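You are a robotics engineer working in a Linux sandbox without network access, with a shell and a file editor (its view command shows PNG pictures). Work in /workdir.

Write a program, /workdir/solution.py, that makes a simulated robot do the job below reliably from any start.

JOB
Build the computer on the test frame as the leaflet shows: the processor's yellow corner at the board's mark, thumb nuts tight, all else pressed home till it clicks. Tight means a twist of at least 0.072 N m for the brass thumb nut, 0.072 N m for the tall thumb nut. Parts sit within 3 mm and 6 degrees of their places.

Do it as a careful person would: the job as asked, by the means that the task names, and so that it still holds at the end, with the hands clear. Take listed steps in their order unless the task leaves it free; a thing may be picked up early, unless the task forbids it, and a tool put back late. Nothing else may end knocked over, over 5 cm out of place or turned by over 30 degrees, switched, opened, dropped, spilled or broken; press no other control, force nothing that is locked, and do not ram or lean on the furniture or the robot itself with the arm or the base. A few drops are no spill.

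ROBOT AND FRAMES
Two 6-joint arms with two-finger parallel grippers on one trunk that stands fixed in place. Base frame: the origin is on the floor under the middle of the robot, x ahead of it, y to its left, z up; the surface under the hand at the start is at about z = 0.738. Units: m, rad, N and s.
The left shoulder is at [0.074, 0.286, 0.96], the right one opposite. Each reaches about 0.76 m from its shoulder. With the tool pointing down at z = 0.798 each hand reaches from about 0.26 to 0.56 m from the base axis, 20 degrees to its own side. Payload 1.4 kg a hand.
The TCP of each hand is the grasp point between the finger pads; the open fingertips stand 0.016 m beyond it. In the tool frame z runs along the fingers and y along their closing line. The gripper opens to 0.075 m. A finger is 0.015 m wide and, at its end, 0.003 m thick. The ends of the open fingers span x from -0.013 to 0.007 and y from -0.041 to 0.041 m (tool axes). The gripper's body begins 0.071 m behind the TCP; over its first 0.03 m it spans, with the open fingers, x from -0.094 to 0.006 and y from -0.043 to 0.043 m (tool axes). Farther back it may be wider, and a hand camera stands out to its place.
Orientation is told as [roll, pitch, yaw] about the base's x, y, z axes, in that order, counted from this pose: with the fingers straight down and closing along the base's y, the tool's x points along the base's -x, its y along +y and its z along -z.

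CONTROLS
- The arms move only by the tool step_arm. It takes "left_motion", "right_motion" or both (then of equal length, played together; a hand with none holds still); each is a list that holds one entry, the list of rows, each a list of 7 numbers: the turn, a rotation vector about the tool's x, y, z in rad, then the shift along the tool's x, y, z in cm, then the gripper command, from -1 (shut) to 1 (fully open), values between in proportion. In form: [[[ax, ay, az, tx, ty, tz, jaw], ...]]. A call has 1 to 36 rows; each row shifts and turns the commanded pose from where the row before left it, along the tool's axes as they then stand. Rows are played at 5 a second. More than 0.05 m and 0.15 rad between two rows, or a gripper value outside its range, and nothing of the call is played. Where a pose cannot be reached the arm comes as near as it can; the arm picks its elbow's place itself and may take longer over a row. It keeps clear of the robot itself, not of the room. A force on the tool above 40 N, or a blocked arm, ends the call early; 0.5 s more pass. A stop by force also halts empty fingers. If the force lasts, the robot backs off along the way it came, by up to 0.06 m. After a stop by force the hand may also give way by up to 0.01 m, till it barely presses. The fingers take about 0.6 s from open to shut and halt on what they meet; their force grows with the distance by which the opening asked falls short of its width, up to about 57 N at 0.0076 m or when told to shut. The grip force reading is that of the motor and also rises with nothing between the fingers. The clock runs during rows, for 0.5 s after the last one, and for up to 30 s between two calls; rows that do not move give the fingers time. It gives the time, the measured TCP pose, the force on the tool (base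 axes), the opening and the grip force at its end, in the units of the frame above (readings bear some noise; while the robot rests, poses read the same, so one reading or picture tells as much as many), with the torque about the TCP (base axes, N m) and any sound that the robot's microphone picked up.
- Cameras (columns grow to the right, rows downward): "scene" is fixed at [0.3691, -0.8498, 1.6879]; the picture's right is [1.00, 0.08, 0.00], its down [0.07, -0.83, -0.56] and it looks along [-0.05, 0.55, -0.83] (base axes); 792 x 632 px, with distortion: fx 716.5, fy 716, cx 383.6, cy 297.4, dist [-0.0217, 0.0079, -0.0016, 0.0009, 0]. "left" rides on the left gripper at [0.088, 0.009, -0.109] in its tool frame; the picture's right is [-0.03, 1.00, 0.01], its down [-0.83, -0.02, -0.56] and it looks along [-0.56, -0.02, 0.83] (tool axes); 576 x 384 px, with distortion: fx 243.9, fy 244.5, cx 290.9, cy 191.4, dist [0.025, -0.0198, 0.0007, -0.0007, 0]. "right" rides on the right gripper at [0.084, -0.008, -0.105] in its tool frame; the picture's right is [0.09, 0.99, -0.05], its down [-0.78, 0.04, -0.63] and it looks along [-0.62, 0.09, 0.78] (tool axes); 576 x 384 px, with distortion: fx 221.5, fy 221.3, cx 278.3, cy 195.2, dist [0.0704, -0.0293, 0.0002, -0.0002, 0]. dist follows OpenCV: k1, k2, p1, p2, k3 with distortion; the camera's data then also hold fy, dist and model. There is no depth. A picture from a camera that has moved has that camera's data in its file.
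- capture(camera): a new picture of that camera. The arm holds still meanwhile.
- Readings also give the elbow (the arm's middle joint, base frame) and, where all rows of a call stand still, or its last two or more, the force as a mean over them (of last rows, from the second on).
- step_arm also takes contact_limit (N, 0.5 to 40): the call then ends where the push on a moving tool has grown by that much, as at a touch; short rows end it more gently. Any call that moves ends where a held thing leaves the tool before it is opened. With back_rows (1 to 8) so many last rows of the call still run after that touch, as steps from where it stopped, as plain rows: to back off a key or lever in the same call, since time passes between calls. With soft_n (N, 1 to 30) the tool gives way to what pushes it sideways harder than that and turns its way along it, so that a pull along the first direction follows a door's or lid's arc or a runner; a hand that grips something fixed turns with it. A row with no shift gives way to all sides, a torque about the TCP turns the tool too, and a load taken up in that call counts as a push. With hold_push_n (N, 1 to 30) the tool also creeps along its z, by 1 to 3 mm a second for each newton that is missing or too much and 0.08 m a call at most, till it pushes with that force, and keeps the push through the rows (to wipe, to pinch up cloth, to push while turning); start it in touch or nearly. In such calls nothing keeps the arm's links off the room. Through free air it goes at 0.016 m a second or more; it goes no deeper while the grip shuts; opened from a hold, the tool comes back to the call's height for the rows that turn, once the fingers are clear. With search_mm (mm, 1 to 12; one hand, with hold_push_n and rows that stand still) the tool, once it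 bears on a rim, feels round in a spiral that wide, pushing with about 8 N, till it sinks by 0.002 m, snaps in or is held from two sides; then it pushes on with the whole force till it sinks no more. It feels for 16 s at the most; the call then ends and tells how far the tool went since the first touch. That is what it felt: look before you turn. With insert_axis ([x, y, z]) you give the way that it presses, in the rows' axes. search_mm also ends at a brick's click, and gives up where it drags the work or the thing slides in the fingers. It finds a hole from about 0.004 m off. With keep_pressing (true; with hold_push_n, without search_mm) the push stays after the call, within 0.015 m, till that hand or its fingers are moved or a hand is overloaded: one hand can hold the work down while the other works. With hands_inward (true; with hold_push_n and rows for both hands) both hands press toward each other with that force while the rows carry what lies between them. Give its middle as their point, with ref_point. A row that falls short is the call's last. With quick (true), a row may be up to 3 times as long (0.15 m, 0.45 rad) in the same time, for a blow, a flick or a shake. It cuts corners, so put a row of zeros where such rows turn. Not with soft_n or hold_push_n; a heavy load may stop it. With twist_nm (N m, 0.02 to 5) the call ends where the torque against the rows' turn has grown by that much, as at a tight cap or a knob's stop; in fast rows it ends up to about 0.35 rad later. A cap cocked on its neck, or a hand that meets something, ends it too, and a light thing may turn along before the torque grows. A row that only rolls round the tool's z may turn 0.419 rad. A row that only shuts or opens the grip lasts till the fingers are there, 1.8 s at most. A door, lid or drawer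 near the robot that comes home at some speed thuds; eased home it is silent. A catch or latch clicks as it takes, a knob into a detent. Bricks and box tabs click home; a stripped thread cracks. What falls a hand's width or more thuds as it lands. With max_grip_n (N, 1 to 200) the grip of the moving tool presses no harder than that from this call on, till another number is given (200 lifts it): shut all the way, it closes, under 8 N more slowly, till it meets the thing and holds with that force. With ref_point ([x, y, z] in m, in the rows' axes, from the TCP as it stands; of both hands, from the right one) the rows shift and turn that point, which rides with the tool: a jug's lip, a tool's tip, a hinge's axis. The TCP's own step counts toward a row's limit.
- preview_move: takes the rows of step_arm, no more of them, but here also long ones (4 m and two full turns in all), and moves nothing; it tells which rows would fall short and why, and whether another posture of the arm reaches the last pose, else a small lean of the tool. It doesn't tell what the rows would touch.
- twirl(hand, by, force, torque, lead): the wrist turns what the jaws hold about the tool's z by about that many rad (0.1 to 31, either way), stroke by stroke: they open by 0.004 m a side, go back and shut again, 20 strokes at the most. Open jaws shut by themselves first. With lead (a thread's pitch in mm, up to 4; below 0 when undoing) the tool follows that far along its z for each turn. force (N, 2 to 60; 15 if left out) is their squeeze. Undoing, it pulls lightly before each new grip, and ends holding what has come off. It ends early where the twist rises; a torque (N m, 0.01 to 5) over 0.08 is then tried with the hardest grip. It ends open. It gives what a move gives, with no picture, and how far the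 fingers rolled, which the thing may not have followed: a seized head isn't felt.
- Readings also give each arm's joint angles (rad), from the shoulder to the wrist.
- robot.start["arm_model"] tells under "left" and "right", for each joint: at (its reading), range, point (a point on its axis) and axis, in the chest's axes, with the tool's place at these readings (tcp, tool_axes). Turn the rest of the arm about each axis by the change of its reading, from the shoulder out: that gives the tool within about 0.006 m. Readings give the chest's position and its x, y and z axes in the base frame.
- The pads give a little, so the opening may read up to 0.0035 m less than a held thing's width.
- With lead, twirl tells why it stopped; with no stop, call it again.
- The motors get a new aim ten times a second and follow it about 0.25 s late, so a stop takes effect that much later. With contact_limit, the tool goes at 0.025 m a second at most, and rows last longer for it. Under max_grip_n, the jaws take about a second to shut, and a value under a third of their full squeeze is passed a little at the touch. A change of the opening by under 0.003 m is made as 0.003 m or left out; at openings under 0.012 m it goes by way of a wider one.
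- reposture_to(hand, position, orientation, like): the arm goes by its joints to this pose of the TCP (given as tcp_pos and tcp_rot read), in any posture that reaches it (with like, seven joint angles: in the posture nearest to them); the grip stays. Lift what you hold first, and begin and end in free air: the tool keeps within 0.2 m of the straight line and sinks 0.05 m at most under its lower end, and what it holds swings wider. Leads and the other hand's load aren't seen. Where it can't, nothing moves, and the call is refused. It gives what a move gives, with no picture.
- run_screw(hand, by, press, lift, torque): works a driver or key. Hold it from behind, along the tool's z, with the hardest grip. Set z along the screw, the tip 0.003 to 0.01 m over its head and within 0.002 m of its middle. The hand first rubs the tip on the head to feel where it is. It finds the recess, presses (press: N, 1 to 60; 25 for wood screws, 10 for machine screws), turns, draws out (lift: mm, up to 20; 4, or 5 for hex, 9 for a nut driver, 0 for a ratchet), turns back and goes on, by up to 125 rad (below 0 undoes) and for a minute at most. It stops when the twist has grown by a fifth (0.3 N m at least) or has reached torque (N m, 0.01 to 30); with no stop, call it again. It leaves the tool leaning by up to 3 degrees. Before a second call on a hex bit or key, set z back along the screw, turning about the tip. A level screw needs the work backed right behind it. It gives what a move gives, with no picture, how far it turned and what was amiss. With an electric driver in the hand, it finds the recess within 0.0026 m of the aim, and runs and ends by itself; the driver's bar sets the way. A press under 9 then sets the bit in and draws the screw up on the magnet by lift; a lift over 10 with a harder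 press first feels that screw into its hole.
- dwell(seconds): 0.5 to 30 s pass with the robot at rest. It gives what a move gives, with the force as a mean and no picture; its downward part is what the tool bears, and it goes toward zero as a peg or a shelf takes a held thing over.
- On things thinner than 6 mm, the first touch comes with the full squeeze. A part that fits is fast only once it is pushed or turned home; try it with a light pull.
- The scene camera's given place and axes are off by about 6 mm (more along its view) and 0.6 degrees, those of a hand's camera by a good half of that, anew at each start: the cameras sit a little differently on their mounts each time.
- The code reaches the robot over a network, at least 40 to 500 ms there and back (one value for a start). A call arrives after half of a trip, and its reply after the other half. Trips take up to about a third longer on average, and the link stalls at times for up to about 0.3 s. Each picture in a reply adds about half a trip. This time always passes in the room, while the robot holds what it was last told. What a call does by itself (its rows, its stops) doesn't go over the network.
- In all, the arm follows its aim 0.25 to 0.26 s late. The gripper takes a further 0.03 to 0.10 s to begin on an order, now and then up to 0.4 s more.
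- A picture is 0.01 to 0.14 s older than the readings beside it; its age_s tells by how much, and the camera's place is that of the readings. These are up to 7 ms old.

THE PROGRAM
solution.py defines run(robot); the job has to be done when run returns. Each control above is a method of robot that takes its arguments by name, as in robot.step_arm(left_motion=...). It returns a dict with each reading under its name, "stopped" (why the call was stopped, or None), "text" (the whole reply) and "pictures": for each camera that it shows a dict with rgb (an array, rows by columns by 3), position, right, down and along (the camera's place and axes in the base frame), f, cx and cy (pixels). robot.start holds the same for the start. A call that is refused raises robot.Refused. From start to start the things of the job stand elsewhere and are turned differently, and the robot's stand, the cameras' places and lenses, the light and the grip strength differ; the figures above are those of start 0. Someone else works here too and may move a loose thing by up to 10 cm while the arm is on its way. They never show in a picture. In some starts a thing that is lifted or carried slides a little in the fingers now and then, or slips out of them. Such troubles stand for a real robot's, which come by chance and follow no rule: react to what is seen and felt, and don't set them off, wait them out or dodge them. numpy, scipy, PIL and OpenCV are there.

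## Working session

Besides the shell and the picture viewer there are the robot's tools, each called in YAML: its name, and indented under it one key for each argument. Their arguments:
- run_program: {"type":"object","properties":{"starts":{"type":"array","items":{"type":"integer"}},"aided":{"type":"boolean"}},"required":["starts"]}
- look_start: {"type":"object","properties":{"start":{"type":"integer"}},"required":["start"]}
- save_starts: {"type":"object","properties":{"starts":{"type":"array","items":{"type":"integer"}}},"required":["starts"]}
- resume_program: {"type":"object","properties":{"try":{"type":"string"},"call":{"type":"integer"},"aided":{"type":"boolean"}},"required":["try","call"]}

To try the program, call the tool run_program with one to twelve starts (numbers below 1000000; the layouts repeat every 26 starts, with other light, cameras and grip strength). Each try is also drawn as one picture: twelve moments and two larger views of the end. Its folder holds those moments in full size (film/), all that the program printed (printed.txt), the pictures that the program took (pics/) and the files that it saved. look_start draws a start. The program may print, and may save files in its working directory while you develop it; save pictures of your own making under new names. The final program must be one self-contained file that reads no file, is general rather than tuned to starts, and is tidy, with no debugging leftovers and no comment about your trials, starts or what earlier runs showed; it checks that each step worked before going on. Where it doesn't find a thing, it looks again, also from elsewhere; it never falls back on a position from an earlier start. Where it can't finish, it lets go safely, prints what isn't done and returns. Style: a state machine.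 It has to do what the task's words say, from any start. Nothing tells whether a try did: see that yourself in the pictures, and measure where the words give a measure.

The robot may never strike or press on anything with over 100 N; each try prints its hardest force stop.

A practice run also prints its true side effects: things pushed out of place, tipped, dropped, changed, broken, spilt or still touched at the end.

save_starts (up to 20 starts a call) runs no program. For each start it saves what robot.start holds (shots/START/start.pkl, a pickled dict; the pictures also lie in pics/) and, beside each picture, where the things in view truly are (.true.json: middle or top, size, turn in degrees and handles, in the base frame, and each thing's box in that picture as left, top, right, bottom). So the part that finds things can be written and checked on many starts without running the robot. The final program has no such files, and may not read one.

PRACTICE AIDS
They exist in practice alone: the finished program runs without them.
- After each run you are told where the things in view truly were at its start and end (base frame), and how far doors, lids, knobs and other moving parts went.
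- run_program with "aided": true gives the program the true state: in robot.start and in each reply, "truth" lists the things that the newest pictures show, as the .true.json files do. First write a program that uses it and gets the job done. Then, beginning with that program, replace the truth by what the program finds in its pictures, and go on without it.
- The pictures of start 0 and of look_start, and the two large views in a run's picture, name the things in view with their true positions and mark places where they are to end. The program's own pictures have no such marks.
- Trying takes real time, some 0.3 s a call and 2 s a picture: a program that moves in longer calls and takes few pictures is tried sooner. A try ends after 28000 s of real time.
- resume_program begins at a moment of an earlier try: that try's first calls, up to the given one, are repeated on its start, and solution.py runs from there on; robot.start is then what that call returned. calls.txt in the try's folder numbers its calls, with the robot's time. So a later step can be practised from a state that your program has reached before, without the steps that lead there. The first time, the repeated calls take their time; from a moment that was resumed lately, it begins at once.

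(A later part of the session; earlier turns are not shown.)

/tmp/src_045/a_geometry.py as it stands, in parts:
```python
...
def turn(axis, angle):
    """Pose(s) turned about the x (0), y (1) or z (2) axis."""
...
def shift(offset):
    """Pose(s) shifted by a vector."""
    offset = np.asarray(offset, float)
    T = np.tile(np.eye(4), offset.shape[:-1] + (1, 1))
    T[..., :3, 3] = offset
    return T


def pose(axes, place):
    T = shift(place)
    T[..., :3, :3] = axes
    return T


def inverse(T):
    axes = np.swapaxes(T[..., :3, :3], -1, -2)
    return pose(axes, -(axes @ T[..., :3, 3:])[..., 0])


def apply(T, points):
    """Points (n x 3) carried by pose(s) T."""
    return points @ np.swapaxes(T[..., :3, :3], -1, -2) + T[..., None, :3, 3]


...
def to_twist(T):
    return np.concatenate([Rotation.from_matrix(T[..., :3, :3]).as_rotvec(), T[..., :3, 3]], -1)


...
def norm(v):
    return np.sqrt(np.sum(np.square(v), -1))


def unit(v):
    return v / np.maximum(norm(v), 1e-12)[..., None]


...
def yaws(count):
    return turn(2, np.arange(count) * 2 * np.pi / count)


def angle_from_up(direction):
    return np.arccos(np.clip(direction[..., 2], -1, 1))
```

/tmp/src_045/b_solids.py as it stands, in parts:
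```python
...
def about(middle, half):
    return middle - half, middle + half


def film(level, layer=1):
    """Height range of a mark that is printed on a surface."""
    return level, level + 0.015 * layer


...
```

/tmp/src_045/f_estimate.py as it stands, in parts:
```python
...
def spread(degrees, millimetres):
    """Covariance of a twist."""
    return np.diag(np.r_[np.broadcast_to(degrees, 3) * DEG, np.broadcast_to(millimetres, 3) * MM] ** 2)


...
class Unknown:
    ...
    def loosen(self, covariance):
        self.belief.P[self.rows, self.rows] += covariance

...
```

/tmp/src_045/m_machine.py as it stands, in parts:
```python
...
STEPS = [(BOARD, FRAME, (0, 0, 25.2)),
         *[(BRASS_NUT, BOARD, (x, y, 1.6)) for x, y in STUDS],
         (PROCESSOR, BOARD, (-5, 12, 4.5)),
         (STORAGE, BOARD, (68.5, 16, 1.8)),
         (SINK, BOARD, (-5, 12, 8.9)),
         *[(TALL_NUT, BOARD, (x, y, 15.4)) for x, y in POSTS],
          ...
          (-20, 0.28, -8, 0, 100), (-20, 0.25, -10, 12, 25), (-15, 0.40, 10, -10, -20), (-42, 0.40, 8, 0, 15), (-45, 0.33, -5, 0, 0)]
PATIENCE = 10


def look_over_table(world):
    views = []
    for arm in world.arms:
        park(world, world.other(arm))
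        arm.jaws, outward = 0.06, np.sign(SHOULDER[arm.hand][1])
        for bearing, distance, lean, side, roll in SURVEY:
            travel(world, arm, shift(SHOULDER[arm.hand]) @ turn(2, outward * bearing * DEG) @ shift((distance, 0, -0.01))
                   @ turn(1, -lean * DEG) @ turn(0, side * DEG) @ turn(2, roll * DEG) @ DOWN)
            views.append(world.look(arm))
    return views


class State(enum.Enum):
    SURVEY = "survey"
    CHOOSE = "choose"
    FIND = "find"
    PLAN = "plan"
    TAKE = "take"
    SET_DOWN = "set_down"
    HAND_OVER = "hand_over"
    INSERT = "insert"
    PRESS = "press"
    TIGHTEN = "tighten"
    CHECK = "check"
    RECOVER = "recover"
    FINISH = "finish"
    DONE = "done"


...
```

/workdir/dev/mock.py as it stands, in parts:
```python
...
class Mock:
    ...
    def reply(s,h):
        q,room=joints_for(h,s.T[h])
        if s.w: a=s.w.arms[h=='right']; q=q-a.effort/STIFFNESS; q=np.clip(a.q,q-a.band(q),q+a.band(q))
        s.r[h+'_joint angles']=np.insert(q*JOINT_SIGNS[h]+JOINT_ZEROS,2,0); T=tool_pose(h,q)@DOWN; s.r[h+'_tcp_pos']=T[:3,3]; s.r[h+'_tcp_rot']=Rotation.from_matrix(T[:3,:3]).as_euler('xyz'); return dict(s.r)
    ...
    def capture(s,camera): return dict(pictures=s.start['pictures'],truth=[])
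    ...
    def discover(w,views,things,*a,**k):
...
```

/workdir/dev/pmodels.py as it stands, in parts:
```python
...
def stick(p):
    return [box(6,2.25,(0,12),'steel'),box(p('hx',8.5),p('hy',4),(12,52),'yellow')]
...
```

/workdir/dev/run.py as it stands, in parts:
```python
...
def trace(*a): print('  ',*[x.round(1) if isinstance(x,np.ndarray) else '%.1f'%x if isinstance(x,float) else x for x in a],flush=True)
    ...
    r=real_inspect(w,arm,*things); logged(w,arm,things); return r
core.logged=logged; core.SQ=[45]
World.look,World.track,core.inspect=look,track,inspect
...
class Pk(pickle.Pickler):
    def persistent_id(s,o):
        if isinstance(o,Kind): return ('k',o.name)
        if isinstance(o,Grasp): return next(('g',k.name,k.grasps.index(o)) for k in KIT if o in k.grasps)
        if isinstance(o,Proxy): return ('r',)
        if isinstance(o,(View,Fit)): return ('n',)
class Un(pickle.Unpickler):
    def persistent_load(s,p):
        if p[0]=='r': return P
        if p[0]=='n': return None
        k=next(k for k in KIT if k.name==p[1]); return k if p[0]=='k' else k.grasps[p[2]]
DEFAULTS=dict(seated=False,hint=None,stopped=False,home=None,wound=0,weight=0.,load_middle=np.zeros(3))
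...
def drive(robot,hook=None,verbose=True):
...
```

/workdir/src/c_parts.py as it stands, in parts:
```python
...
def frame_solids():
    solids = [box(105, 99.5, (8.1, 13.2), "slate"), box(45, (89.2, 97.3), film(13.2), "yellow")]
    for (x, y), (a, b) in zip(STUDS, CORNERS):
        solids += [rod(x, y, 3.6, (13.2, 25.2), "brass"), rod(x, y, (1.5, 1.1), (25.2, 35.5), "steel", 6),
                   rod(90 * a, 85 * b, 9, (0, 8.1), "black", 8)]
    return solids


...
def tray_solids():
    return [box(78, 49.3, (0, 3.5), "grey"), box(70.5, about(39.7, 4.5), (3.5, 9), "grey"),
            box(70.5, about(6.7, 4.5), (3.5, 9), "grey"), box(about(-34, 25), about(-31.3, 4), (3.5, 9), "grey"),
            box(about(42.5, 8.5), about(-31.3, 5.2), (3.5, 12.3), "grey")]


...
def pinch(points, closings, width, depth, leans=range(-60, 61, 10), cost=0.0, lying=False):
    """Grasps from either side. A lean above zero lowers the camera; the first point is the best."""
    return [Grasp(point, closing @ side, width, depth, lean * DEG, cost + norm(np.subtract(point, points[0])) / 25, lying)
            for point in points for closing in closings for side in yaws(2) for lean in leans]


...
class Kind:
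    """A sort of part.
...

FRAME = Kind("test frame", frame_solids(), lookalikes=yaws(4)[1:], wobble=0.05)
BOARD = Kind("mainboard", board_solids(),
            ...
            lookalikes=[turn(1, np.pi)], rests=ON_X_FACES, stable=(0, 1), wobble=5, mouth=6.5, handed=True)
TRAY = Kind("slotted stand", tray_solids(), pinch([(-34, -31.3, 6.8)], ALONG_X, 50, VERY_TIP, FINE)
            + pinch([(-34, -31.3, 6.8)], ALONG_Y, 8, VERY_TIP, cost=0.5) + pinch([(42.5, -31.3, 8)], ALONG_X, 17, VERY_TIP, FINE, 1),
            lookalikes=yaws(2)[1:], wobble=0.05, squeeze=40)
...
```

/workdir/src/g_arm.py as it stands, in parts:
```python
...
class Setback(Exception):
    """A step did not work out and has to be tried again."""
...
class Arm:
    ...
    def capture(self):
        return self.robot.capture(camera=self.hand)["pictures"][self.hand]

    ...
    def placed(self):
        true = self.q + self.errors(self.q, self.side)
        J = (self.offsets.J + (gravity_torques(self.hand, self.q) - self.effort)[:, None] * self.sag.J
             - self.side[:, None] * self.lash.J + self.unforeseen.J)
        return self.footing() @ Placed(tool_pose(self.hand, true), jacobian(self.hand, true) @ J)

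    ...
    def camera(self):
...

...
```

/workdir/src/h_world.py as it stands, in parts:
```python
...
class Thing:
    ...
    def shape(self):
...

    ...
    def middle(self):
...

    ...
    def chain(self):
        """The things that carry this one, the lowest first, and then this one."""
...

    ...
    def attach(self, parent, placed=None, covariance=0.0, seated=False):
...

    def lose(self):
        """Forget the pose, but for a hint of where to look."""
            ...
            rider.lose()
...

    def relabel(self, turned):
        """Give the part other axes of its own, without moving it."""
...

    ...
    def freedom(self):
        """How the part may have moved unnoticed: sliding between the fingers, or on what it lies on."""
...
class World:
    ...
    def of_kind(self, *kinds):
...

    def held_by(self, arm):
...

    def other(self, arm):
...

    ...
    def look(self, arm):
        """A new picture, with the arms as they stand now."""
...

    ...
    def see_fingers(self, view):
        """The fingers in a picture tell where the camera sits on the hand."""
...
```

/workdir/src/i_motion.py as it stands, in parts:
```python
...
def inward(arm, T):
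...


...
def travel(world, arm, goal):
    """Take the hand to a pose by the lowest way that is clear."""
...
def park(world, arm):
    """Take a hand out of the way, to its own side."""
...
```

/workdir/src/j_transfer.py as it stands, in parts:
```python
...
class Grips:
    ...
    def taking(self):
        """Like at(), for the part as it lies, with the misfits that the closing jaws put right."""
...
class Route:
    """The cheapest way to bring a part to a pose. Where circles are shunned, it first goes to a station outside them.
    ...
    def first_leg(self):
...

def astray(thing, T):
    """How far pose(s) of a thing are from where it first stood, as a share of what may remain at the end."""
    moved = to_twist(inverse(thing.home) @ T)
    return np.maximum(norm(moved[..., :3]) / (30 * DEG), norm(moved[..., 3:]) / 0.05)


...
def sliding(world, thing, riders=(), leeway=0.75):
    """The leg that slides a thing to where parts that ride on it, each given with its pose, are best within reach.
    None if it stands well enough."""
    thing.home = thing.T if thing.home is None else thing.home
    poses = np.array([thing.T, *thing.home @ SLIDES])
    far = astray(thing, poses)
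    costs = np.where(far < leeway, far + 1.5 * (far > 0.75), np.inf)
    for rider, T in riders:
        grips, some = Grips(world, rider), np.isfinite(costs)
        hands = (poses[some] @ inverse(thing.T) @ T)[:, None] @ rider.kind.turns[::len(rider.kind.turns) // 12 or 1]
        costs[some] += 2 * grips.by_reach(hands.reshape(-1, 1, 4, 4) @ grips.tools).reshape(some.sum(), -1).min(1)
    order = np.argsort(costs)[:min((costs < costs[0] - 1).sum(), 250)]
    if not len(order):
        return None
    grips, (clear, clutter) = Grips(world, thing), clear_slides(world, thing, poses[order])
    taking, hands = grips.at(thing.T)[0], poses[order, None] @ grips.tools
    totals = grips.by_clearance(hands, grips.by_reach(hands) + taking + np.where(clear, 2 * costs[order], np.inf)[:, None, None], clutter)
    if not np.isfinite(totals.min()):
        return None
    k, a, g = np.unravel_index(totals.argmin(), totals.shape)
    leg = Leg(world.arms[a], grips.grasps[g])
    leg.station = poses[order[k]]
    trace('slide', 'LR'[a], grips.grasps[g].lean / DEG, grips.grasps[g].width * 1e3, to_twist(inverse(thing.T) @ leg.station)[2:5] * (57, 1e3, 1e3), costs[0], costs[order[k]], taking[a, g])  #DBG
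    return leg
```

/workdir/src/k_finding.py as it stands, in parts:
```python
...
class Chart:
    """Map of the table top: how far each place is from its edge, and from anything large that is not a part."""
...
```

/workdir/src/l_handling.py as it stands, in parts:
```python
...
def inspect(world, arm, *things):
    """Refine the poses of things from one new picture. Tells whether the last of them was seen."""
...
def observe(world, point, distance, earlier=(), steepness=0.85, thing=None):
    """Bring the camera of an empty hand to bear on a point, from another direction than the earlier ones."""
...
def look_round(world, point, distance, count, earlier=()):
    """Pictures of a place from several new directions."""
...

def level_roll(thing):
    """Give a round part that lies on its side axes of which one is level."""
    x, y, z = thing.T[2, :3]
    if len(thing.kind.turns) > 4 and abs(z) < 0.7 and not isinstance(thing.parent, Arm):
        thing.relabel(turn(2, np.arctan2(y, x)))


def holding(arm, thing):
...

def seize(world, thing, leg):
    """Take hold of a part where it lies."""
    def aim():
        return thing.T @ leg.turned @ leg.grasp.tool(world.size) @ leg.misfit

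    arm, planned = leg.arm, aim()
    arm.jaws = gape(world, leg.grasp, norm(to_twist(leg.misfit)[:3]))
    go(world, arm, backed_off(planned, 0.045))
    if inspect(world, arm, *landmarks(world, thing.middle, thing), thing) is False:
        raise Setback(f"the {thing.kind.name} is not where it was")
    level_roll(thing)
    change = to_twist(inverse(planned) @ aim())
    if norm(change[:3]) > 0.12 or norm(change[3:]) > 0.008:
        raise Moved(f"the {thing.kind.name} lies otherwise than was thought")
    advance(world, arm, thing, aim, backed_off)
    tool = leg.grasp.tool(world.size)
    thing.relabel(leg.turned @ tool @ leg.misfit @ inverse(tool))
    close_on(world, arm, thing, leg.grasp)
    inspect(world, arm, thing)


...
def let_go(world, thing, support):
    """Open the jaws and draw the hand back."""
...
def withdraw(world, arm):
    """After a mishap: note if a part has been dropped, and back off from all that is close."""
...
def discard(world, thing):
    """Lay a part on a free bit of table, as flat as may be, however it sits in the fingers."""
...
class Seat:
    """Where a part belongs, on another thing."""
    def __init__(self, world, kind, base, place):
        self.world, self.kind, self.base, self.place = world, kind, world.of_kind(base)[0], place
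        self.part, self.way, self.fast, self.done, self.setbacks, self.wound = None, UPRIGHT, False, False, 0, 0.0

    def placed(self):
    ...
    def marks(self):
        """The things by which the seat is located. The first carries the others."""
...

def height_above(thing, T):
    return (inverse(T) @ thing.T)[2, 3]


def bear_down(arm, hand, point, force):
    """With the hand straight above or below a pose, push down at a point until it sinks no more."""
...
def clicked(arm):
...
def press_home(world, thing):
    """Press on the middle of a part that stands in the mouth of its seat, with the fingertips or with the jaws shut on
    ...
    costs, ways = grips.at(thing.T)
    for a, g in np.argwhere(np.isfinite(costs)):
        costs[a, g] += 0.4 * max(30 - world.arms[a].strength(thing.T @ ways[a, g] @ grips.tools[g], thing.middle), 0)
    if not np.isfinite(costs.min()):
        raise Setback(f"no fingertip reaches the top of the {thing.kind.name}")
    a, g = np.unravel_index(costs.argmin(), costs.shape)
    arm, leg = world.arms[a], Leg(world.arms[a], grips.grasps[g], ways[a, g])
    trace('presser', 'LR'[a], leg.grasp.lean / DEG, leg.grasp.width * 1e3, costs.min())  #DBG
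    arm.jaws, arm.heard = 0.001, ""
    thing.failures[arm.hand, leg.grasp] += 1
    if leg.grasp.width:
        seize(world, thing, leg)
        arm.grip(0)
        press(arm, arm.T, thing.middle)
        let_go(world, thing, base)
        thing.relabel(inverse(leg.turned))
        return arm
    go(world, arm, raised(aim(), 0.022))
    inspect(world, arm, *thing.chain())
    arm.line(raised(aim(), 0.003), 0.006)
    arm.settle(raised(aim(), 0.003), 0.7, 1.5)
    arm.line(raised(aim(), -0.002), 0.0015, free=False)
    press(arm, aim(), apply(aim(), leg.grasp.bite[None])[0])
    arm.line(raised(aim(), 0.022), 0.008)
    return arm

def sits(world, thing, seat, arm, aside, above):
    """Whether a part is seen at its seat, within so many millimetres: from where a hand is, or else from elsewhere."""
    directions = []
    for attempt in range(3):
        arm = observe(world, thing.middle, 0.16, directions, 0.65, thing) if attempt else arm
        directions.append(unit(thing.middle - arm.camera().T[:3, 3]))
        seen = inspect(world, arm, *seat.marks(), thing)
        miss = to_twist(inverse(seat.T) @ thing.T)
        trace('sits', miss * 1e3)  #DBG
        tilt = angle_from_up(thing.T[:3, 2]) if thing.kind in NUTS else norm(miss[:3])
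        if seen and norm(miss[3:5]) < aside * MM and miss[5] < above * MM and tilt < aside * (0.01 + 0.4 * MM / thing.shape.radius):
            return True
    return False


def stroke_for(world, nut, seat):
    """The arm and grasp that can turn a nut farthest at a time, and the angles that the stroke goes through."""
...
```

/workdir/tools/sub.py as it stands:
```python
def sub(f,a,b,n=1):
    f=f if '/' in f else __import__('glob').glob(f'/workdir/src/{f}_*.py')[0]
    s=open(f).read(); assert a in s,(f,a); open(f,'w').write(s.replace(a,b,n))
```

```bash
cd /workdir && cat > /tmp/e1.py <<'EOF'
import sys; sys.path.insert(0,'tools')
from sub import sub
s=open('src/m_machine.py').read()
head=s[:s.index('class State(enum.Enum)')]
head=head.replace("*[(BRASS_NUT, BOARD, (x, y, 1.6)) for x, y in STUDS]","*[(BRASS_NUT, FRAME, (x, y, 26.8)) for x, y in STUDS]")
head=head.replace("PATIENCE = 10","PATIENCE = 12  # setbacks in one step, after which the job is given up")
head=head[:head.index('def look_over_table')]
body='''def look_over_table(world, swerve):
    """Pictures of the whole table. swerve (degrees) varies the places from which they are taken."""
    views = []
    for arm in world.arms:
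        park(world, world.other(arm))
        arm.jaws, outward = 0.06, np.sign(SHOULDER[arm.hand][1])
        for bearing, distance, lean, side, roll in SURVEY:
            travel(world, arm, shift(SHOULDER[arm.hand]) @ turn(2, outward * (bearing + swerve / 3) * DEG) @ shift((distance, 0, -0.01))
                   @ turn(1, -lean * DEG) @ turn(0, side * DEG) @ turn(2, np.clip(roll + swerve, -100, 100) * DEG) @ DOWN)
            views.append(world.look(arm))
    return views


class State(enum.Enum):
    SURVEY = "survey"
    CHOOSE = "choose"
    FIND = "find"
    PLAN = "plan"
    SLIDE = "slide"
    TAKE = "take"
    SET_DOWN = "set_down"
    HAND_OVER = "hand_over"
    INSERT = "insert"
    CHECK = "check"
    PRESS = "press"
    TIGHTEN = "tighten"
    RECOVER = "recover"
    TIDY = "tidy"
    FINISH = "finish"
    DONE = "done"


class Builder:
    """Each state is a method that does its work and returns the next state."""

    def __init__(self, robot):
        self.robot, self.world = robot, World(robot, KIT)
        self.seats = [Seat(self.world, *step) for step in STEPS]
        self.tray, self.stick = self.world.of_kind(TRAY, STICK)
        self.seat, self.thing, self.leg, self.arm, self.surveys = self.seats[0], None, None, None, 0

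    def step(self, state):
        if self.seat.setbacks > PATIENCE:
            state = State.FINISH
        try:
            return getattr(self, state.value)()
        except Moved as change:
            print(f"{state.value}: {change}")
            self.seat.setbacks += 0.3
            return State.CHOOSE if state is State.SLIDE or self.seat.part else State.PLAN
        except (Setback, self.robot.Refused) as setback:
            print(f"{state.value}: {setback}")
            self.seat.setbacks += 1
            if state in (State.SLIDE, State.TAKE, State.HAND_OVER, State.INSERT):
                self.thing.failures[self.leg.arm.hand, self.leg.grasp] += 1
            if state is State.INSERT and clicked(self.arm):
                self.seat.part = self.thing
            return State.RECOVER

    def survey(self):
        """Look over the whole table for all that is missing."""
        world, again = self.world, self.surveys > 0
        views = look_over_table(world, 35 * np.sin(2 * self.surveys))
        self.surveys += 1
        for view in views:
            world.see_fingers(view)
        discover(world, views, world.of_kind(FRAME, BOARD, GUARD, CARD, FAN, STORAGE, SINK), again)
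        discover(world, views, [self.tray])
        world.chart = Chart(world, views)
        close = look_round(world, self.tray.middle, 0.19, 3) if self.tray.found and not again else []
        for kind in (MEMORY, STICK):
            discover(world, close or views, world.of_kind(kind), again)
        for kinds in ([PROCESSOR], NUTS):
            discover(world, views, world.of_kind(*kinds), again)
        world.chart = Chart(world, views + close)
        return State.CHOOSE

    def choose(self):
        """Take up the next step, with the handiest part that is free for it. The stick stands so loosely on the
        slotted stand that it is set aside before anything else is pulled out of the stand."""
        def unhandiness(thing):
            if not thing.found:
                return 10 + (thing.hint is None) - 20 * (thing.kind is MEMORY and thing.hint is not None)
            return -30 if isinstance(thing.parent, Arm) else norm(thing.middle - seat.T[:3, 3] * (thing.kind in NUTS))

        if self.seats[-1].done:
            return State.TIDY
        self.seat = seat = next(seat for seat in self.seats if not seat.done)
        if not seat.base.found:
            self.thing = seat.marks()[0]
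            return State.FIND
        if seat.part:
            self.thing = seat.part
            return State.CHECK
        free = [thing for thing in self.world.of_kind(seat.kind) if all(other.part is not thing for other in self.seats)]
        for thing in free if seat.kind in (MEMORY, STICK) and self.tray.found and not seat.setbacks else ():
            thing.hint = self.tray.T if thing.hint is None else thing.hint
        self.thing = min(free, key=unhandiness)
        if self.thing.parent is self.stick.parent is self.tray or isinstance(self.stick.parent, Arm):
            self.thing = self.stick
        if self.thing.parent is self.world.table and seat.kind in NUTS:
            self.thing.lose()
        return State.PLAN if self.thing.found else State.FIND

    def find(self):
        """Look closely round the place where a part was last seen, for all that is missing there."""
        world, thing, views = self.world, self.thing, []
        for distance in (0.16, 0.23) if thing.hint is not None else ():
            place = np.r_[apply(thing.hint, thing.shape.middle[None])[0, :2], world.level + 0.015]
            views += look_round(world, place, distance + thing.shape.radius, 2, views)
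            lost = [one for one in world.things if not one.parent and one.hint is not None and norm(one.hint[:2, 3] - place[:2]) < 0.12]
            for kind in dict.fromkeys(one.kind for one in lost):
                discover(world, views, [one for one in lost if one.kind is kind], strayed=True)
            if thing.found:
                return State.PLAN if thing.kind in NUTS else State.CHOOSE
        self.seat.setbacks, thing.hint = self.seat.setbacks + 3, None
        return State.SURVEY

    def plan(self):
        """Choose hands and grasps for the part, or else slide what carries it, or its seat, within reach."""
        world, thing, tray, work = self.world, self.thing, self.tray, self.seat.marks()[0]
        seat = next(seat for seat in self.seats if seat.kind is thing.kind and not seat.done)
        for one in [work, *thing.chain()] if not isinstance(thing.parent, Arm) else ():
            make_sure_of(world, one)
        level_roll(thing)
        seat.way = UPRIGHT
        route = Route(world, thing, seat.T, [] if seat is self.seat else [(tray.middle + 0.08 * inward(arm, tray.T), 0.15) for arm in world.arms])
        self.leg = route.first_leg()
        if isinstance(thing.parent, Arm):
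            if self.leg:
                return self.onward()
            discard(world, thing)
            raise Setback(f"no way leads on with the {thing.kind.name} as it sat in the fingers")
        slides = [(tray, [(rider, rider.T) for rider in tray.riders()], 4)] * (thing.parent is tray and (not self.leg or route.taking.min() > 2.2))
        for carrier, riders, leeway in slides + [(work, [(thing, seat.T)], 0.75)] * (not self.leg):
            leg = sliding(world, carrier, riders, leeway)
            if leg:
                self.thing, self.leg = carrier, leg
                return State.SLIDE
        if not self.leg:
            self.seat.setbacks += 3
            raise Setback(f"no way brings the {thing.kind.name} to its seat")
        return State.TAKE

    def onward(self):
        if self.leg.station is not None:
            return State.SET_DOWN
        return State.HAND_OVER if self.leg.taker else State.INSERT

    def slide(self):
        slide(self.world, self.thing, self.leg)
        self.seat.setbacks += 0.5
        return State.CHOOSE

    def take(self):
        take(self.world, self.thing, self.leg)
        return self.onward()

    def set_down(self):
        set_down(self.world, self.thing, self.leg.station)
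        self.seat.setbacks += 0.5
        return State.PLAN if self.thing.kind is self.seat.kind else State.CHOOSE

    def hand_over(self):
        hand_over(self.world, self.thing, self.leg)
        self.seat.setbacks += 0.5
        return State.PLAN

    def insert(self):
        world, thing, seat = self.world, self.thing, self.seat
        self.arm, seat.way, seat.presses, seat.wound, seat.tight = self.leg.arm, self.leg.way, 0, 0.0, False
        for arm in world.arms:
            arm.heard = ""
        insert(world, thing, seat)
        seat.part = thing
        let_go(world, thing, seat.base)
        return State.CHECK

    def check(self):
        """A part is home when it has clicked or, if it has no catch, is seen to lie flush. A nut is home on two of
        three signs: it bears the twist, it lies flush, it has been given far more turns than its thread has."""
        def within(height):
            return sits(self.world, self.thing, seat, self.arm, height)

        seat, kind = self.seat, self.seat.kind
        flush, entered, overwound = 1.1 * MM + 0.15 * kind.mouth, 0.6 * kind.mouth, seat.wound > MOST_TURNS
        if kind.clicks:
            if any(map(clicked, self.world.arms)):
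                return self.complete()
            if seat.presses < 3 and within(entered + 1.5 * MM):
                return State.PRESS
        elif kind in NUTS:
            if seat.tight and overwound or (seat.tight or overwound) and within(flush):
                return self.complete()
            if seat.tight or not overwound and within(entered):
                return State.TIGHTEN
        elif within(flush):
            return self.complete()
        seat.part = None
        raise Setback(f"the {kind.name} does not sit on its seat")

    def complete(self):
        """From now on the part moves with what it sits on; but the frame is located by the board, which hides it."""
        thing, seat = self.thing, self.seat
        tilt = 0.6 if thing.kind in (BOARD, SINK) else 0.25
        thing.attach(seat.base, seat.placed(), spread((0.05, 0.05, 0.4), (tilt, tilt, 0.3)), seated=True)
        if thing.kind is BOARD:
            thing.attach(self.world.table)
            seat.base.attach(thing, seated=True)
            thing.home = thing.T if seat.base.home is None else seat.base.home @ inverse(seat.base.pose.T)
        seat.done = True
        return State.CHOOSE

    def press(self):
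        self.seat.presses += 1
        self.arm = press_home(self.world, self.thing)
        return State.CHECK

    def tighten(self):
        world, thing, seat = self.world, self.thing, self.seat
        stroke = stroke_for(world, thing, seat)
        if not stroke:
            self.leg = sliding(world, seat.marks()[0], [(thing, seat.T)])
            if not self.leg:
                raise Setback(f"no hand can turn the {thing.kind.name}")
            self.thing = seat.marks()[0]
            return State.SLIDE
        trace('stroke', stroke[0].hand, stroke[1].lean / DEG, np.ptp(stroke[2]) / DEG)  #DBG
        self.arm = stroke[0]
        seat.tight = tighten(world, thing, seat, *stroke)
        return State.CHECK

    def recover(self):
        """Get the hands clear, and see what has become of the work and of the part."""
        world, thing, work = self.world, self.thing, self.seat.marks()[0]
        if thing and thing is self.seat.part and isinstance(thing.parent, Arm):
            let_go(world, thing, self.seat.base)
        for arm in sorted(world.arms, key=lambda arm: bool(world.held_by(arm))):
            withdraw(world, arm)
        if not thing:
            return State.SURVEY
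        if work.found and not shows(world, work, 0.26):
            work.lose()
        if isinstance(thing.parent, Arm):
            thing.pose.loosen(thing.freedom())
            if not (work.found and holding(thing.parent, thing) and inspect(world, thing.parent, thing)):
                discard(world, thing)
        elif thing is not work and thing is not self.seat.part:
            if thing.kind in (TRAY, MEMORY, STICK) and self.tray.found and not shows(world, self.tray, 0.22):
                self.tray.lose()
            if thing.found and thing is not self.tray:
                thing.lose()
            if work.found and not thing.found:
                return State.FIND
        return State.CHOOSE

    def tidy(self):
        """Slide back what has been moved from its place."""
        for self.thing in (self.tray, self.seat.marks()[0]):
            if self.thing.home is not None and not self.thing.found:
                return State.FIND
            self.leg = self.thing.home is not None and sliding(self.world, self.thing)
            if self.leg:
                return State.SLIDE
        return State.FINISH

    def finish(self):
        """Lay down whatever is held, take the hands away, and say what is left undone."""
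        world = self.world
        for arm in world.arms:
            try:
                withdraw(world, arm)
                if world.held_by(arm):
                    discard(world, world.held_by(arm))
                park(world, arm)
            except (Setback, self.robot.Refused) as setback:
                print(f"finish: {setback}")
        undone = [seat.kind.name for seat in self.seats if not seat.done]
        print("Not fitted: " + ", ".join(undone) if undone else "All parts are fitted.")
        return State.DONE


def run(robot):
    builder, state = Builder(robot), State.SURVEY
    while state is not State.DONE:
        state = builder.step(state)
'''
open('src/m_machine.py','w').write(head+body)

sub('l','''        self.part, self.way, self.fast, self.done, self.setbacks, self.wound = None, UPRIGHT, False, False, 0, 0.0
''','''        self.part, self.way, self.done, self.setbacks = None, UPRIGHT, False, 0
        self.presses, self.wound, self.tight = 0, 0.0, False
''')
sub('l','''def level_roll(thing):''','''def glances(world, thing, distance, count, steepness=0.65):
    """Look at a thing from one direction after another. Yields whether it was seen."""
    directions = []
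    for _ in range(count):
        arm = observe(world, thing.middle, distance, directions, steepness, thing)
        directions.append(unit(thing.middle - arm.camera().T[:3, 3]))
        yield inspect(world, arm, *thing.chain())


def shows(world, thing, distance):
    """Whether a thing is seen where it is believed to be."""
    return any(glances(world, thing, distance, 3, 0.85))


def make_sure_of(world, thing):
    """Look at a thing until it is clear which way round it lies."""
    if thing.certainty < 100:
        any(thing.certainty >= 100 for _ in glances(world, thing, 0.12 + thing.shape.radius, 3))


def level_roll(thing):''')
sub('l','''def sits(world, thing, seat, arm, aside, above):
    """Whether a part is seen at its seat, within so many millimetres: from where a hand is, or else from elsewhere."""''','''def sits(world, thing, seat, arm, height):
    """Whether a part is seen within some height over its seat: from where a hand is, or else from elsewhere."""''')
sub('l','''        miss = to_twist(inverse(seat.T) @ thing.T)
        trace('sits', miss * 1e3)  #DBG
        tilt = angle_from_up(thing.T[:3, 2]) if thing.kind in NUTS else norm(miss[:3])
        if seen and norm(miss[3:5]) < aside * MM and miss[5] < above * MM and tilt < aside * (0.01 + 0.4 * MM / thing.shape.radius):
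''','''        miss = min(to_twist(inverse(seat.T) @ thing.T @ thing.kind.turns), key=norm)
        trace('sits', miss * 1e3)  #DBG
        skew = norm(miss[:2 if thing.kind in NUTS else 3])
        if seen and norm(miss[3:5]) < 2.5 * MM and miss[5] < height and skew < 0.025 + MM / thing.shape.radius:
''')
sub('l','''    arm.jaws, arm.heard = 0.001, ""
''','''    arm.jaws = 0.001
''')
sub('l','''        thing.relabel(inverse(leg.turned))
''','')
sub('l','''    seize(world, thing, leg)
    arm.weight = 0.0
''','''    seize(world, thing, leg)
    arm.weight, thing.home = 0.0, thing.T if thing.home is None else thing.home
''')
sub('j','''def astray(thing, T):
    """How far pose(s) of a thing are from where it first stood, as a share of what may remain at the end."""
    moved = to_twist(inverse(thing.home) @ T)
''','''def astray(home, T):
    """How far pose(s) of a thing are from where it first stood, as a share of what may remain at the end."""
    moved = to_twist(inverse(home) @ T)
''')
sub('j','''    thing.home = thing.T if thing.home is None else thing.home
    poses = np.array([thing.T, *thing.home @ SLIDES])
    far = astray(thing, poses)
''','''    home = thing.T if thing.home is None else min(thing.home @ thing.lookalikes, key=lambda T: -np.trace(inverse(T) @ thing.T))
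    poses = np.array([thing.T, *home @ SLIDES])
    far = astray(home, poses)
''')
sub('g','''        return self.robot.capture(camera=self.hand)["pictures"][self.hand]''','''        reply = self.robot.capture(camera=self.hand)
        self.heard += reply["text"]
        return reply["pictures"][self.hand]''')
sub('c','''    return [box(78, 49.3, (0, 3.5), "grey"), box(70.5, about(39.7, 4.5), (3.5, 9), "grey"),
            box(70.5, about(6.7, 4.5), (3.5, 9), "grey"), box(about(-34, 25), about(-31.3, 4), (3.5, 9), "grey"),
            box(about(42.5, 8.5), about(-31.3, 5.2), (3.5, 12.3), "grey")]''','''    return [box(78, 48.2, (0, 3.5), "grey"), box(68.6, about(39, 4.5), (3.5, 9.7), "grey"),
            box(68.6, about(6, 4.5), (3.5, 9.7), "grey"),
            box(about(-33.2, 25), about(-31.3, 4.7), (3.5, 9.7), "grey"), box(about(-33.2, 21), about(-31.3, 0.9), film(9.7), "black"),
            box(about(47.5, 10), about(-31.3, 6), (3.5, 12.3), "grey"), box(about(47.5, 6.3), about(-31.3, 2.5), film(12.3), "black")]''')
sub('c','''pinch([(-34, -31.3, 6.8)], ALONG_X, 50, VERY_TIP, FINE)
            + pinch([(-34, -31.3, 6.8)], ALONG_Y, 8, VERY_TIP, cost=0.5) + pinch([(42.5, -31.3, 8)], ALONG_X, 17, VERY_TIP, FINE, 1),''','''pinch([(-33.2, -31.3, 7)], ALONG_X, 50, VERY_TIP, FINE)
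            + pinch([(-33.2, -31.3, 7)], ALONG_Y, 9.4, VERY_TIP, cost=0.5) + pinch([(47.5, -31.3, 8)], ALONG_X, 20, VERY_TIP, FINE, 1),''')
sub('c','''FRAME = Kind("test frame", frame_solids(), lookalikes=yaws(4)[1:], wobble=0.05)''','''FRAME = Kind("test frame", frame_solids(), [grasp for x, y in STUDS for grasp in pinch([(x, y, 20)], yaws(16)[:8], 7.2, MIDWAY)],
             lookalikes=yaws(4)[1:], wobble=0.05, squeeze=57, weight=2.6)''')
EOF
python /tmp/e1.py; cat dev/mock.py; cat dev/h.py; cat dev/core.py
```

```text
"""kinematic stand-in for the robot: catches Python errors before a real try"""
import sys; sys.path[:0]=['/workdir/dev','/workdir/tools','/workdir']
import run as R
from run import *
from truth import truth,start
from plan import fake_chart
class Mock:
    class Refused(Exception): pass
    def __init__(s,n):
        s.start=dict(start(n)); s.start['truth']=truth(n); s.r=dict(s.start); s.r['text']=''; s.r['stopped']=None
        s.T={h:pose(Rotation.from_euler('xyz',s.r[h+'_tcp_rot']).as_matrix(),s.r[h+'_tcp_pos'])@DOWN for h in SHOULDER}; s.w=None
    def reply(s,h):
        q,room=joints_for(h,s.T[h])
        if s.w: a=s.w.arms[h=='right']; q=q-a.effort/STIFFNESS; q=np.clip(a.q,q-a.band(q),q+a.band(q))
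        s.r[h+'_joint angles']=np.insert(q*JOINT_SIGNS[h]+JOINT_ZEROS,2,0); T=tool_pose(h,q)@DOWN; s.r[h+'_tcp_pos']=T[:3,3]; s.r[h+'_tcp_rot']=Rotation.from_matrix(T[:3,:3]).as_euler('xyz'); return dict(s.r)
    def step_arm(s,**k):
        h='left' if 'left_motion' in k else 'right'
        for r in k[h+'_motion'][0]:
            assert norm(np.array(r[:3]))<(.45 if k.get('quick') else .15) and norm(np.array(r[3:6]))<5; s.T[h]=s.T[h]@from_twist(np.r_[r[:3],np.array(r[3:6])/100]); s.r['clock']+=.2
        s.r['clock']+=.8; s.r[h+'_opening']=(r[6]+1)/2*.075 or .012; return s.reply(h)
    def reposture_to(s,hand,position,orientation,like): s.T[hand]=pose(Rotation.from_euler('xyz',orientation).as_matrix(),position)@DOWN; return s.reply(hand)
    def capture(s,camera): return dict(pictures=s.start['pictures'],truth=[])
if __name__=='__main__':
    import shutil; shutil.rmtree('/tmp/mock',True); os.makedirs('/tmp/mock'); os.chdir('/tmp/mock'); m=Mock(int(sys.argv[1]))
    def discover(w,views,things,*a,**k):
        for t in things:
            if not t.parent and t.hint is not None: t.parent=w.table; t.weight=1
        if m.w: return
        m.w=w; seed(w,m.start['truth'])
        for t in w.of_kind(CARD):
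            if t.parent: t.pose.T=inverse(w.table.T)@shift(t.middle)@turn(2,np.pi/2)@shift(-t.middle)@t.T
        for t in w.things:
            t.evidence[1:]=-999
            if not t.parent and t.kind is STICK: t.attach(w.table,w.belief.certain(shift((.36,.5,w.level))))
    class C(Chart):
        def __init__(s,w,views): fake_chart(w); s.__dict__=w.chart.__dict__; s.__class__=w.chart.__class__
    core.discover=discover; core.Chart.__init__=lambda s,w,v:(fake_chart(w),s.__dict__.update(w.chart.__dict__))[1]; World.see_fingers=lambda *a:None
    core.inspect=core.logged=core.sits=core.clicked=lambda *a:True; World.track=lambda *a,**k:True; core.holding=lambda *a:True
    real=core.height_above; core.height_above=lambda t,T:min(real(t,T),.001)
    if len(sys.argv)<3: core.trace=lambda *a:None
    import solution; solution.run(m)
"""harness for physics experiments on the final layers"""
import os; os.environ['OMP_NUM_THREADS']='1';os.environ['OPENBLAS_NUM_THREADS']='1'
import sys; sys.path[:0]=['/workdir/dev','/workdir/tools']
import core, pickle, traceback, time
from core import *
from mfit import overlay
cv2.setNumThreads(1)
def seed(w,TT):
    f=[t for t in TT if t['name']=='test frame'][0]; w.scale.value[0]=f['size'][0]/.21; w.table.T=shift((0,0,f['foot_top_z'][0]))
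    P=w.belief.P; P[w.scale.rows,w.scale.rows]=.004**2; P[w.table.rows,w.table.rows]*=.01
    for t in TT:
        th=next((x for x in w.things if x.kind.name in t['name'] and not x.parent),None)
        if th is None: continue
        R=turn(2,t['yaw']*DEG)@(ON_X_FACES[0] if t['tilt']>45 else np.eye(4))
        if th.kind is CARD: R=turn(2,t['yaw']*DEG)@ON_X_FACES[0]
        T=shift(np.array(t['centre'])-R[:3,:3]@th.shape.middle)@R; T[2,3]+=t['foot_top_z'][0]-apply(T,th.shape.corners)[:,2].min()
        th.attach(w.table,w.table.placed()@(inverse(w.table.T)@T)); k=4 if th.kind is CARD else .05 if th.shape.radius>.1 else .5
        th.pose.loosen(th.play(shift(th.middle),(k,k,1),(.7,.7,.3)))
class H:
    def __init__(s,robot):
        s.robot=robot; s.w=World(robot,KIT); s.L,s.R=s.w.arms; seed(s.w,robot.start['truth']); s.n=0
    def t(s,kind,i=0): return s.w.of_kind(kind)[i]
    def see(s,arm,things=None,tag='',show=(),quiet=False):
        if arm is None: return
        v=s.w.look(arm); out=[]
        for t in (s.w.known() if things is None else things):
            r=s.w.track(v,t)
            if r is not None: f,sur,miss=s.w.last; out.append(f'{t.kind.name[:6]} {"ok" if r else "NO"} q{f.quality:.2f} s{sur:.0f}'+(f' {(miss*1e3).round(1)}' if things else ''))
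        s.n+=1
        if not quiet: print(f'  see#{s.n}',tag,arm.hand,'; '.join(out))
        im=cv2.resize(v.rgb[:,:,::-1].clip(0,255),None,fx=2,fy=2,interpolation=cv2.INTER_CUBIC); im=(255*(im.clip(0,255)/255)**.75).astype(np.uint8); cv2.imwrite(f'r{s.n:03d}.jpg',im)
        for t in (s.w.known() if things is None else things):
            T=s.w.seen_from(v,t.placed()).T; o=Outline(v,t.shape,T,s.w.bodies(v,[t]),2,900)
            if len(o.points):
                for u,k in zip(o.pixels,o.pull(T,.8)[1]): cv2.circle(im,tuple(((u*2+.5)*16).astype(int)),8,(255,255,0) if k>.4 else (255,0,255),-1,cv2.LINE_AA,4)
        cv2.imwrite(f'o{s.n:03d}.jpg',im); return v
    def calib(s,arm,points,n=2,d=.24):
        used=[]
        for p in points:
            for k in range(n):
                pref=lambda D:2*np.maximum(D[:,2]+.75,0)*4+sum(np.exp(-norm(D-u)**2/.3)*2 for u in used[-4:])
                T,c=next(vantage(s.w,arm,p,d,pref)); go(s.w,arm,T); used.append(unit(p-(T@arm.mount.T)[:3,3]))
                v=s.see(arm,quiet=True); s.w.see_fingers(v)
    def truth(s,name):
        for t in s.robot.capture(camera='scene')['truth']:
            if name in t['name']: print('TRUTH',{k:v for k,v in t.items() if k not in('box','size')})
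    def say(s,a,tag,T=None):
        r=a.reply; X=a.T
        extra=[l for l in a.heard.replace('chest axes','\nchest').split('\n') if l and not l.startswith(('left_','right_','clock','chest','left joints','right joints'))]; a.heard=''
        print(tag,'t%.0f'%r['clock'],(X[:3,3]*1e3).round(1) if T is None else 'err %s %s'%(((X[:3,3]-T[:3,3])*1e3).round(1),(to_twist(inverse(T)@X)[:3]*1e3).round(0)),'F',r[a.hand+'_force'],'op %.1f'%(a.opening*1e3),extra or '')
def wrap(fn):
    def run(robot):
        e=H(robot)
        try: fn(e)
        except Exception: traceback.print_exc(file=sys.stdout)
        print('\n'*2000)
    return run
def best_leg(e,th,goals,arms=(0,1)):
    G=Grips(e.w,th,th.kind.grasps); A=G.at(th.T@th.kind.turns); B=G.at(goals)
    C=A.min(0)+B.min(0); C[[a for a in (0,1) if a not in arms]]=np.inf; a,g=np.unravel_index(C.argmin(),C.shape)
    print('leg',th.kind.name,a,'lean %.0f'%(G.grasps[g].lean/DEG),'w',G.grasps[g].width,'cost',A.min(0)[a,g].round(2),B.min(0)[a,g].round(2)); assert np.isfinite(C.min())
    return Leg(e.w.arms[a],G.grasps[g],th.kind.turns[A[:,a,g].argmin()],goals[B[:,a,g].argmin()],True,C.min())
def xpick(e,th,leg,lift=.03):
    w,a=e.w,leg.arm; th.relabel(leg.turned); hand=lambda:th.T@leg.grasp.tool(w.size)
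    a.jaws=gape(w,leg.grasp); go(w,a,backed_off(hand(),.045)); v=e.see(a,[th],'hover'); w.see_fingers(v)
    a.line(backed_off(hand(),.025)); e.see(a,[th],'near')
    a.line(hand(),.008); e.say(a,'down',hand()); a.settle(hand(),1e-3,3); e.say(a,'settled',hand()); e.see(a,[th],'at')
    a.grip(0,th.kind.squeeze); e.say(a,'gripped',hand())
    th.attach(a,covariance=th.play(a.T@shift((0,0,.01)),(2,8,3),(1,2,1)))
    # between the jaws
    rel=th.pose.placed()@leg.grasp.tool(w.size); tw=to_twist(rel.T); w.belief.update(rel.J[[0,2,4]],-tw[[0,2,4]],np.diag([1/.015**2,1/.015**2,1/.0004**2]))
    e.see(a,[th],'held')
    if lift: a.line(raised(a.T,lift),.008); e.say(a,'lifted'); e.see(a,[th],'lifted'); print('in hand',(to_twist(th.pose.T@leg.grasp.tool(w.size))*1e3).round(1))
def rel(th,S):
    return (to_twist(inverse(S)@th.T)*1e3).round(1)
def xhover(e,th,base,seat,heights,watch=None):
    w,a=e.w,th.parent; hand=lambda h:raised(base.T@seat,h)@inverse(th.pose.T); watch=watch or [base]
    for k,h in enumerate(heights):
        if k==0 and h>.015: go(w,a,hand(h))
        else: a.line(hand(h),.006); a.settle(hand(h))
        e.see(a,[*watch,th],'hover'); print('   rel',rel(th,base.T@seat))
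    return hand
def xpush(e,th,base,seat,F,n=3,tag='push',see=True,watch=None):
    a=th.parent; S=base.T@seat; h=(inverse(S)@th.T)[2,3]; T=raised(S,h)@inverse(th.pose.T)
    a.exert([T]*n,[-UP*F*k for k in np.linspace(.5,1,n)],S[:3,3]); e.say(a,f'{tag} {F}N rel {rel(th,S)}')
    if see: e.see(a,[*(watch or [base]),th],tag); print('   rel',rel(th,base.T@seat))
def helper(e,a,point,d=.2):
    b=e.w.other(a); own=unit(point-a.camera().T[:3,3]); cl=Clutter.around(e.w,b)
    for T,c in vantage(e.w,b,point,d,lambda D:3*abs(D@own)+4*abs(D[:,2]+.55)):
        if cl.gap(T,hand_balls(b,b.opening))>.025: travel(e.w,b,T); return b
def save(e,name='world.pkl'):
    for a in e.w.arms: a.robot=None; a.reply={k:v for k,v in a.reply.items() if k!='pictures'}
    e.w.last=None; pickle.dump(e.w,open(name,'wb'))
    for a in e.w.arms: a.robot=e.robot
def wrap(fn,src=None):
    def run(robot):
        if src:
            e=H.__new__(H); e.robot=robot; e.n=0; e.w=pickle.load(open(f'/workdir/runs/{src}','rb')); e.L,e.R=e.w.arms
            K={k.name:k for k in vars(core).values() if isinstance(k,Kind)}
            for t in e.w.things: t.kind=K[t.kind.name]
            for a in e.w.arms:
                a.robot=robot
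                if type(robot).__name__=='Mock': robot.T[a.hand]=a.command
        else: e=H(robot)
        try: fn(e)
        except Exception: traceback.print_exc(file=sys.stdout)
        save(e); print('\n'*2500)
    return run
def resume(src): return lambda fn: wrap(fn,src)
def xboard(e):
    w=e.w; F,B=e.t(FRAME),e.t(BOARD)
    e.calib(e.R,[F.middle,e.t(FAN).middle,e.t(SINK).middle],2)
    e.calib(e.L,[B.middle,F.middle],3)
    seat=w.sized((0,0,25.2)).T
    leg=best_leg(e,B,(F.T@seat)[None]); xpick(e,B,leg,.05); a=leg.arm
    hand=xhover(e,B,F,seat,[.03,.016,.014])
    a.line(hand(-.002),.002,free=False); xpush(e,B,F,seat,5)
    a.grip(gape(w,leg.grasp)); B.attach(F,F.placed()@seat,spread(.2,.5)); a.line(backed_off(a.T)); e.see(a,[F,B]); e.truth('mainboard')
def draw(w,v,things=None,z=2):
    im=cv2.resize(v.rgb[:,:,::-1].clip(0,255),None,fx=z,fy=z,interpolation=cv2.INTER_CUBIC); im=(255*(im.clip(0,255)/255)**.75).astype(np.uint8)
    for t in (w.known() if things is None else things):
        T=w.seen_from(v,t.placed()).T; o=Outline(v,t.shape,T,w.bodies(v,[t]),2,900)
        if len(o.points):
            for u,k in zip(o.pixels,o.pull(T,.8)[1]): cv2.circle(im,tuple(((u*z+(z-1)/2)*16).astype(int)),8,(255,255,0) if k>.4 else (255,0,255),-1,cv2.LINE_AA,4)
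    return im
def crop(w,v,p,half=.09,things=None,size=250):
    c=apply(inverse(v.arm.camera().T),np.array(p)[None])[0]; u=v.project(c); r=half*v.focal[0]/c[2]
    if c[2]<0 or not v.valid[v.cells(u)]: return None
    z=int(np.clip(size/2/r,1,6))+1; im=draw(w,v,things,z); k=size/(2*r*z)
    return cv2.warpAffine(im,np.array([[k,0,size/2-k*u[0]*z],[0,k,size/2-k*u[1]*z]]),(size,size))
import glob as _g
for _f in sorted(_g.glob('/workdir/src/[a-z]_*.py')):
    exec(compile(open(_f).read(),_f,'exec'))
np.set_printoptions(precision=4,suppress=True,linewidth=170)
```

```bash
cd /workdir && python - <<'EOF'
import sys; sys.path.insert(0,'tools')
from sub import sub
sub('dev/run.py',"""return next(('g',k.name,k.grasps.index(o)) for k in KIT if o in k.grasps)""","""return next(('g',k.name,(k.grasps+k.presses).index(o)) for k in KIT if o in k.grasps+k.presses)""")
sub('dev/run.py',"k.grasps[p[2]]","(k.grasps+k.presses)[p[2]]")
sub('dev/run.py',"core.logged=logged; core.SQ=[45]","core.logged=logged")
sub('dev/mock.py',"truth=[])","truth=[],text='')")
sub('dev/mock.py',"    real=core.height_above; core.height_above=lambda t,T:min(real(t,T),.001)\n","    core.search=lambda *a,**k:type('F',(),dict(quality=1))\n")
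sub('l','''def height_above(thing, T):
    return (inverse(T) @ thing.T)[2, 3]


''','')
EOF
cat > solution.py <<'EOF'
import sys; sys.path[:0]=['/workdir/dev']
from run import *
def hook(b,state):
    if state is State.SURVEY:
        for s in b.seats[1:12]: s.done=True
    if b.seat.setbacks>=6 and state is not State.RECOVER: return State.DONE
def run(robot): drive(robot,hook)
EOF
time python dev/mock.py 16 x | grep -v '^$' | tail -70; cat tools/truth.py
```

```text
@2 t0 real0 SURVEY  
   scale 0.929 missing ['slotted stand', 'chip carrier']
@44 t70 real1 CHOOSE  
@44 t70 real1 PLAN mainboard 
@44 t70 real1 TAKE mainboard 10.0 L20[0,74,21]_L20[0,-36,6]=
   held [ 0.  -0.1 -0.1] cinf
@50 t82 real1 SET_DOWN mainboard 
@57 t94 real1 PLAN mainboard 
@57 t94 real2 TAKE mainboard 6.9 L20[0,-36,6]=
   held [ 0.4 -0.   0.8] cinf
@68 t108 real2 INSERT mainboard 
   peck 0.0 0.0 [ 4.2 -0.9  0.2  0.2  0.9 11.3]
@79 t126 real2 CHECK mainboard 
@79 t126 real2 CHOOSE  
@79 t126 real2 PLAN memory module 
@79 t126 real2 TAKE memory module 3.2 R40[0,0,23]=
   held [ 0.1 -0.3  0.2] c999
@85 t137 real2 INSERT memory module 
   peck 0.0 0.0 [ 3.4  6.1  0.  -1.2  1.1  8.7]
@96 t157 real2 CHECK memory module 
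@96 t157 real2 CHOOSE  
@96 t157 real2 PLAN memory module 
@96 t157 real2 TAKE memory module 6.0 R40[0,0,23]=~14
   held [ 0.3 -0.5  0.7] c999
@104 t171 real2 INSERT memory module 
   peck 0.0 0.0 [ 2.8  5.8  0.7 -1.2  0.6  8.9]
@114 t186 real3 CHECK memory module 
@114 t186 real3 CHOOSE  
@114 t186 real3 PLAN boot stick 
@114 t186 real3 TAKE boot stick 0.1 L10[0,0,33]=
   held [0.  0.2 0.3] cinf
@120 t196 real3 INSERT boot stick 
   peck 0.0 0.0 [-1.1 -0.1  0.3 -0.1  0.   7.9]
@134 t218 real3 CHECK boot stick 
@134 t218 real3 CHOOSE  
@134 t218 real3 PLAN network card 
@134 t218 real6 TAKE network card 6.3 R90[4,26,22]=L30[0,-5,36]=
   held [0.3 0.  0.5] c999
@141 t234 real6 HAND_OVER network card 
hand_over: no clear way for the left hand
@142 t237 real6 RECOVER network card 
@145 t243 real6 CHOOSE  
@145 t243 real6 PLAN network card 
@145 t243 real7 HAND_OVER network card 
@154 t257 real7 PLAN network card 
@154 t257 real7 INSERT network card 
   peck 0.0 0.0 [-0.4  0.1 -0.3 -0.1 -0.1  4.1]
@169 t279 real7 CHECK network card 
@169 t279 real7 CHOOSE  
@169 t279 real7 TIDY network card 
@169 t279 real7 FINISH mainboard 
All parts are fitted.
END @172 t286 real7 
import json,pickle
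def truth(s):
    T={}
    for c in ['scene','left','right']:
        for t in json.load(open(f'/workdir/shots/{s}/pics/000_{c}.true.json'))['things']:
            T[(t['name'],tuple(t['centre']))]=t
    return [T[k] for k in sorted(T)]
def start(s): return pickle.load(open(f'/workdir/shots/{s}/start.pkl','rb'))
real	0m7.775s
user	0m7.506s
sys	0m0.140s
```

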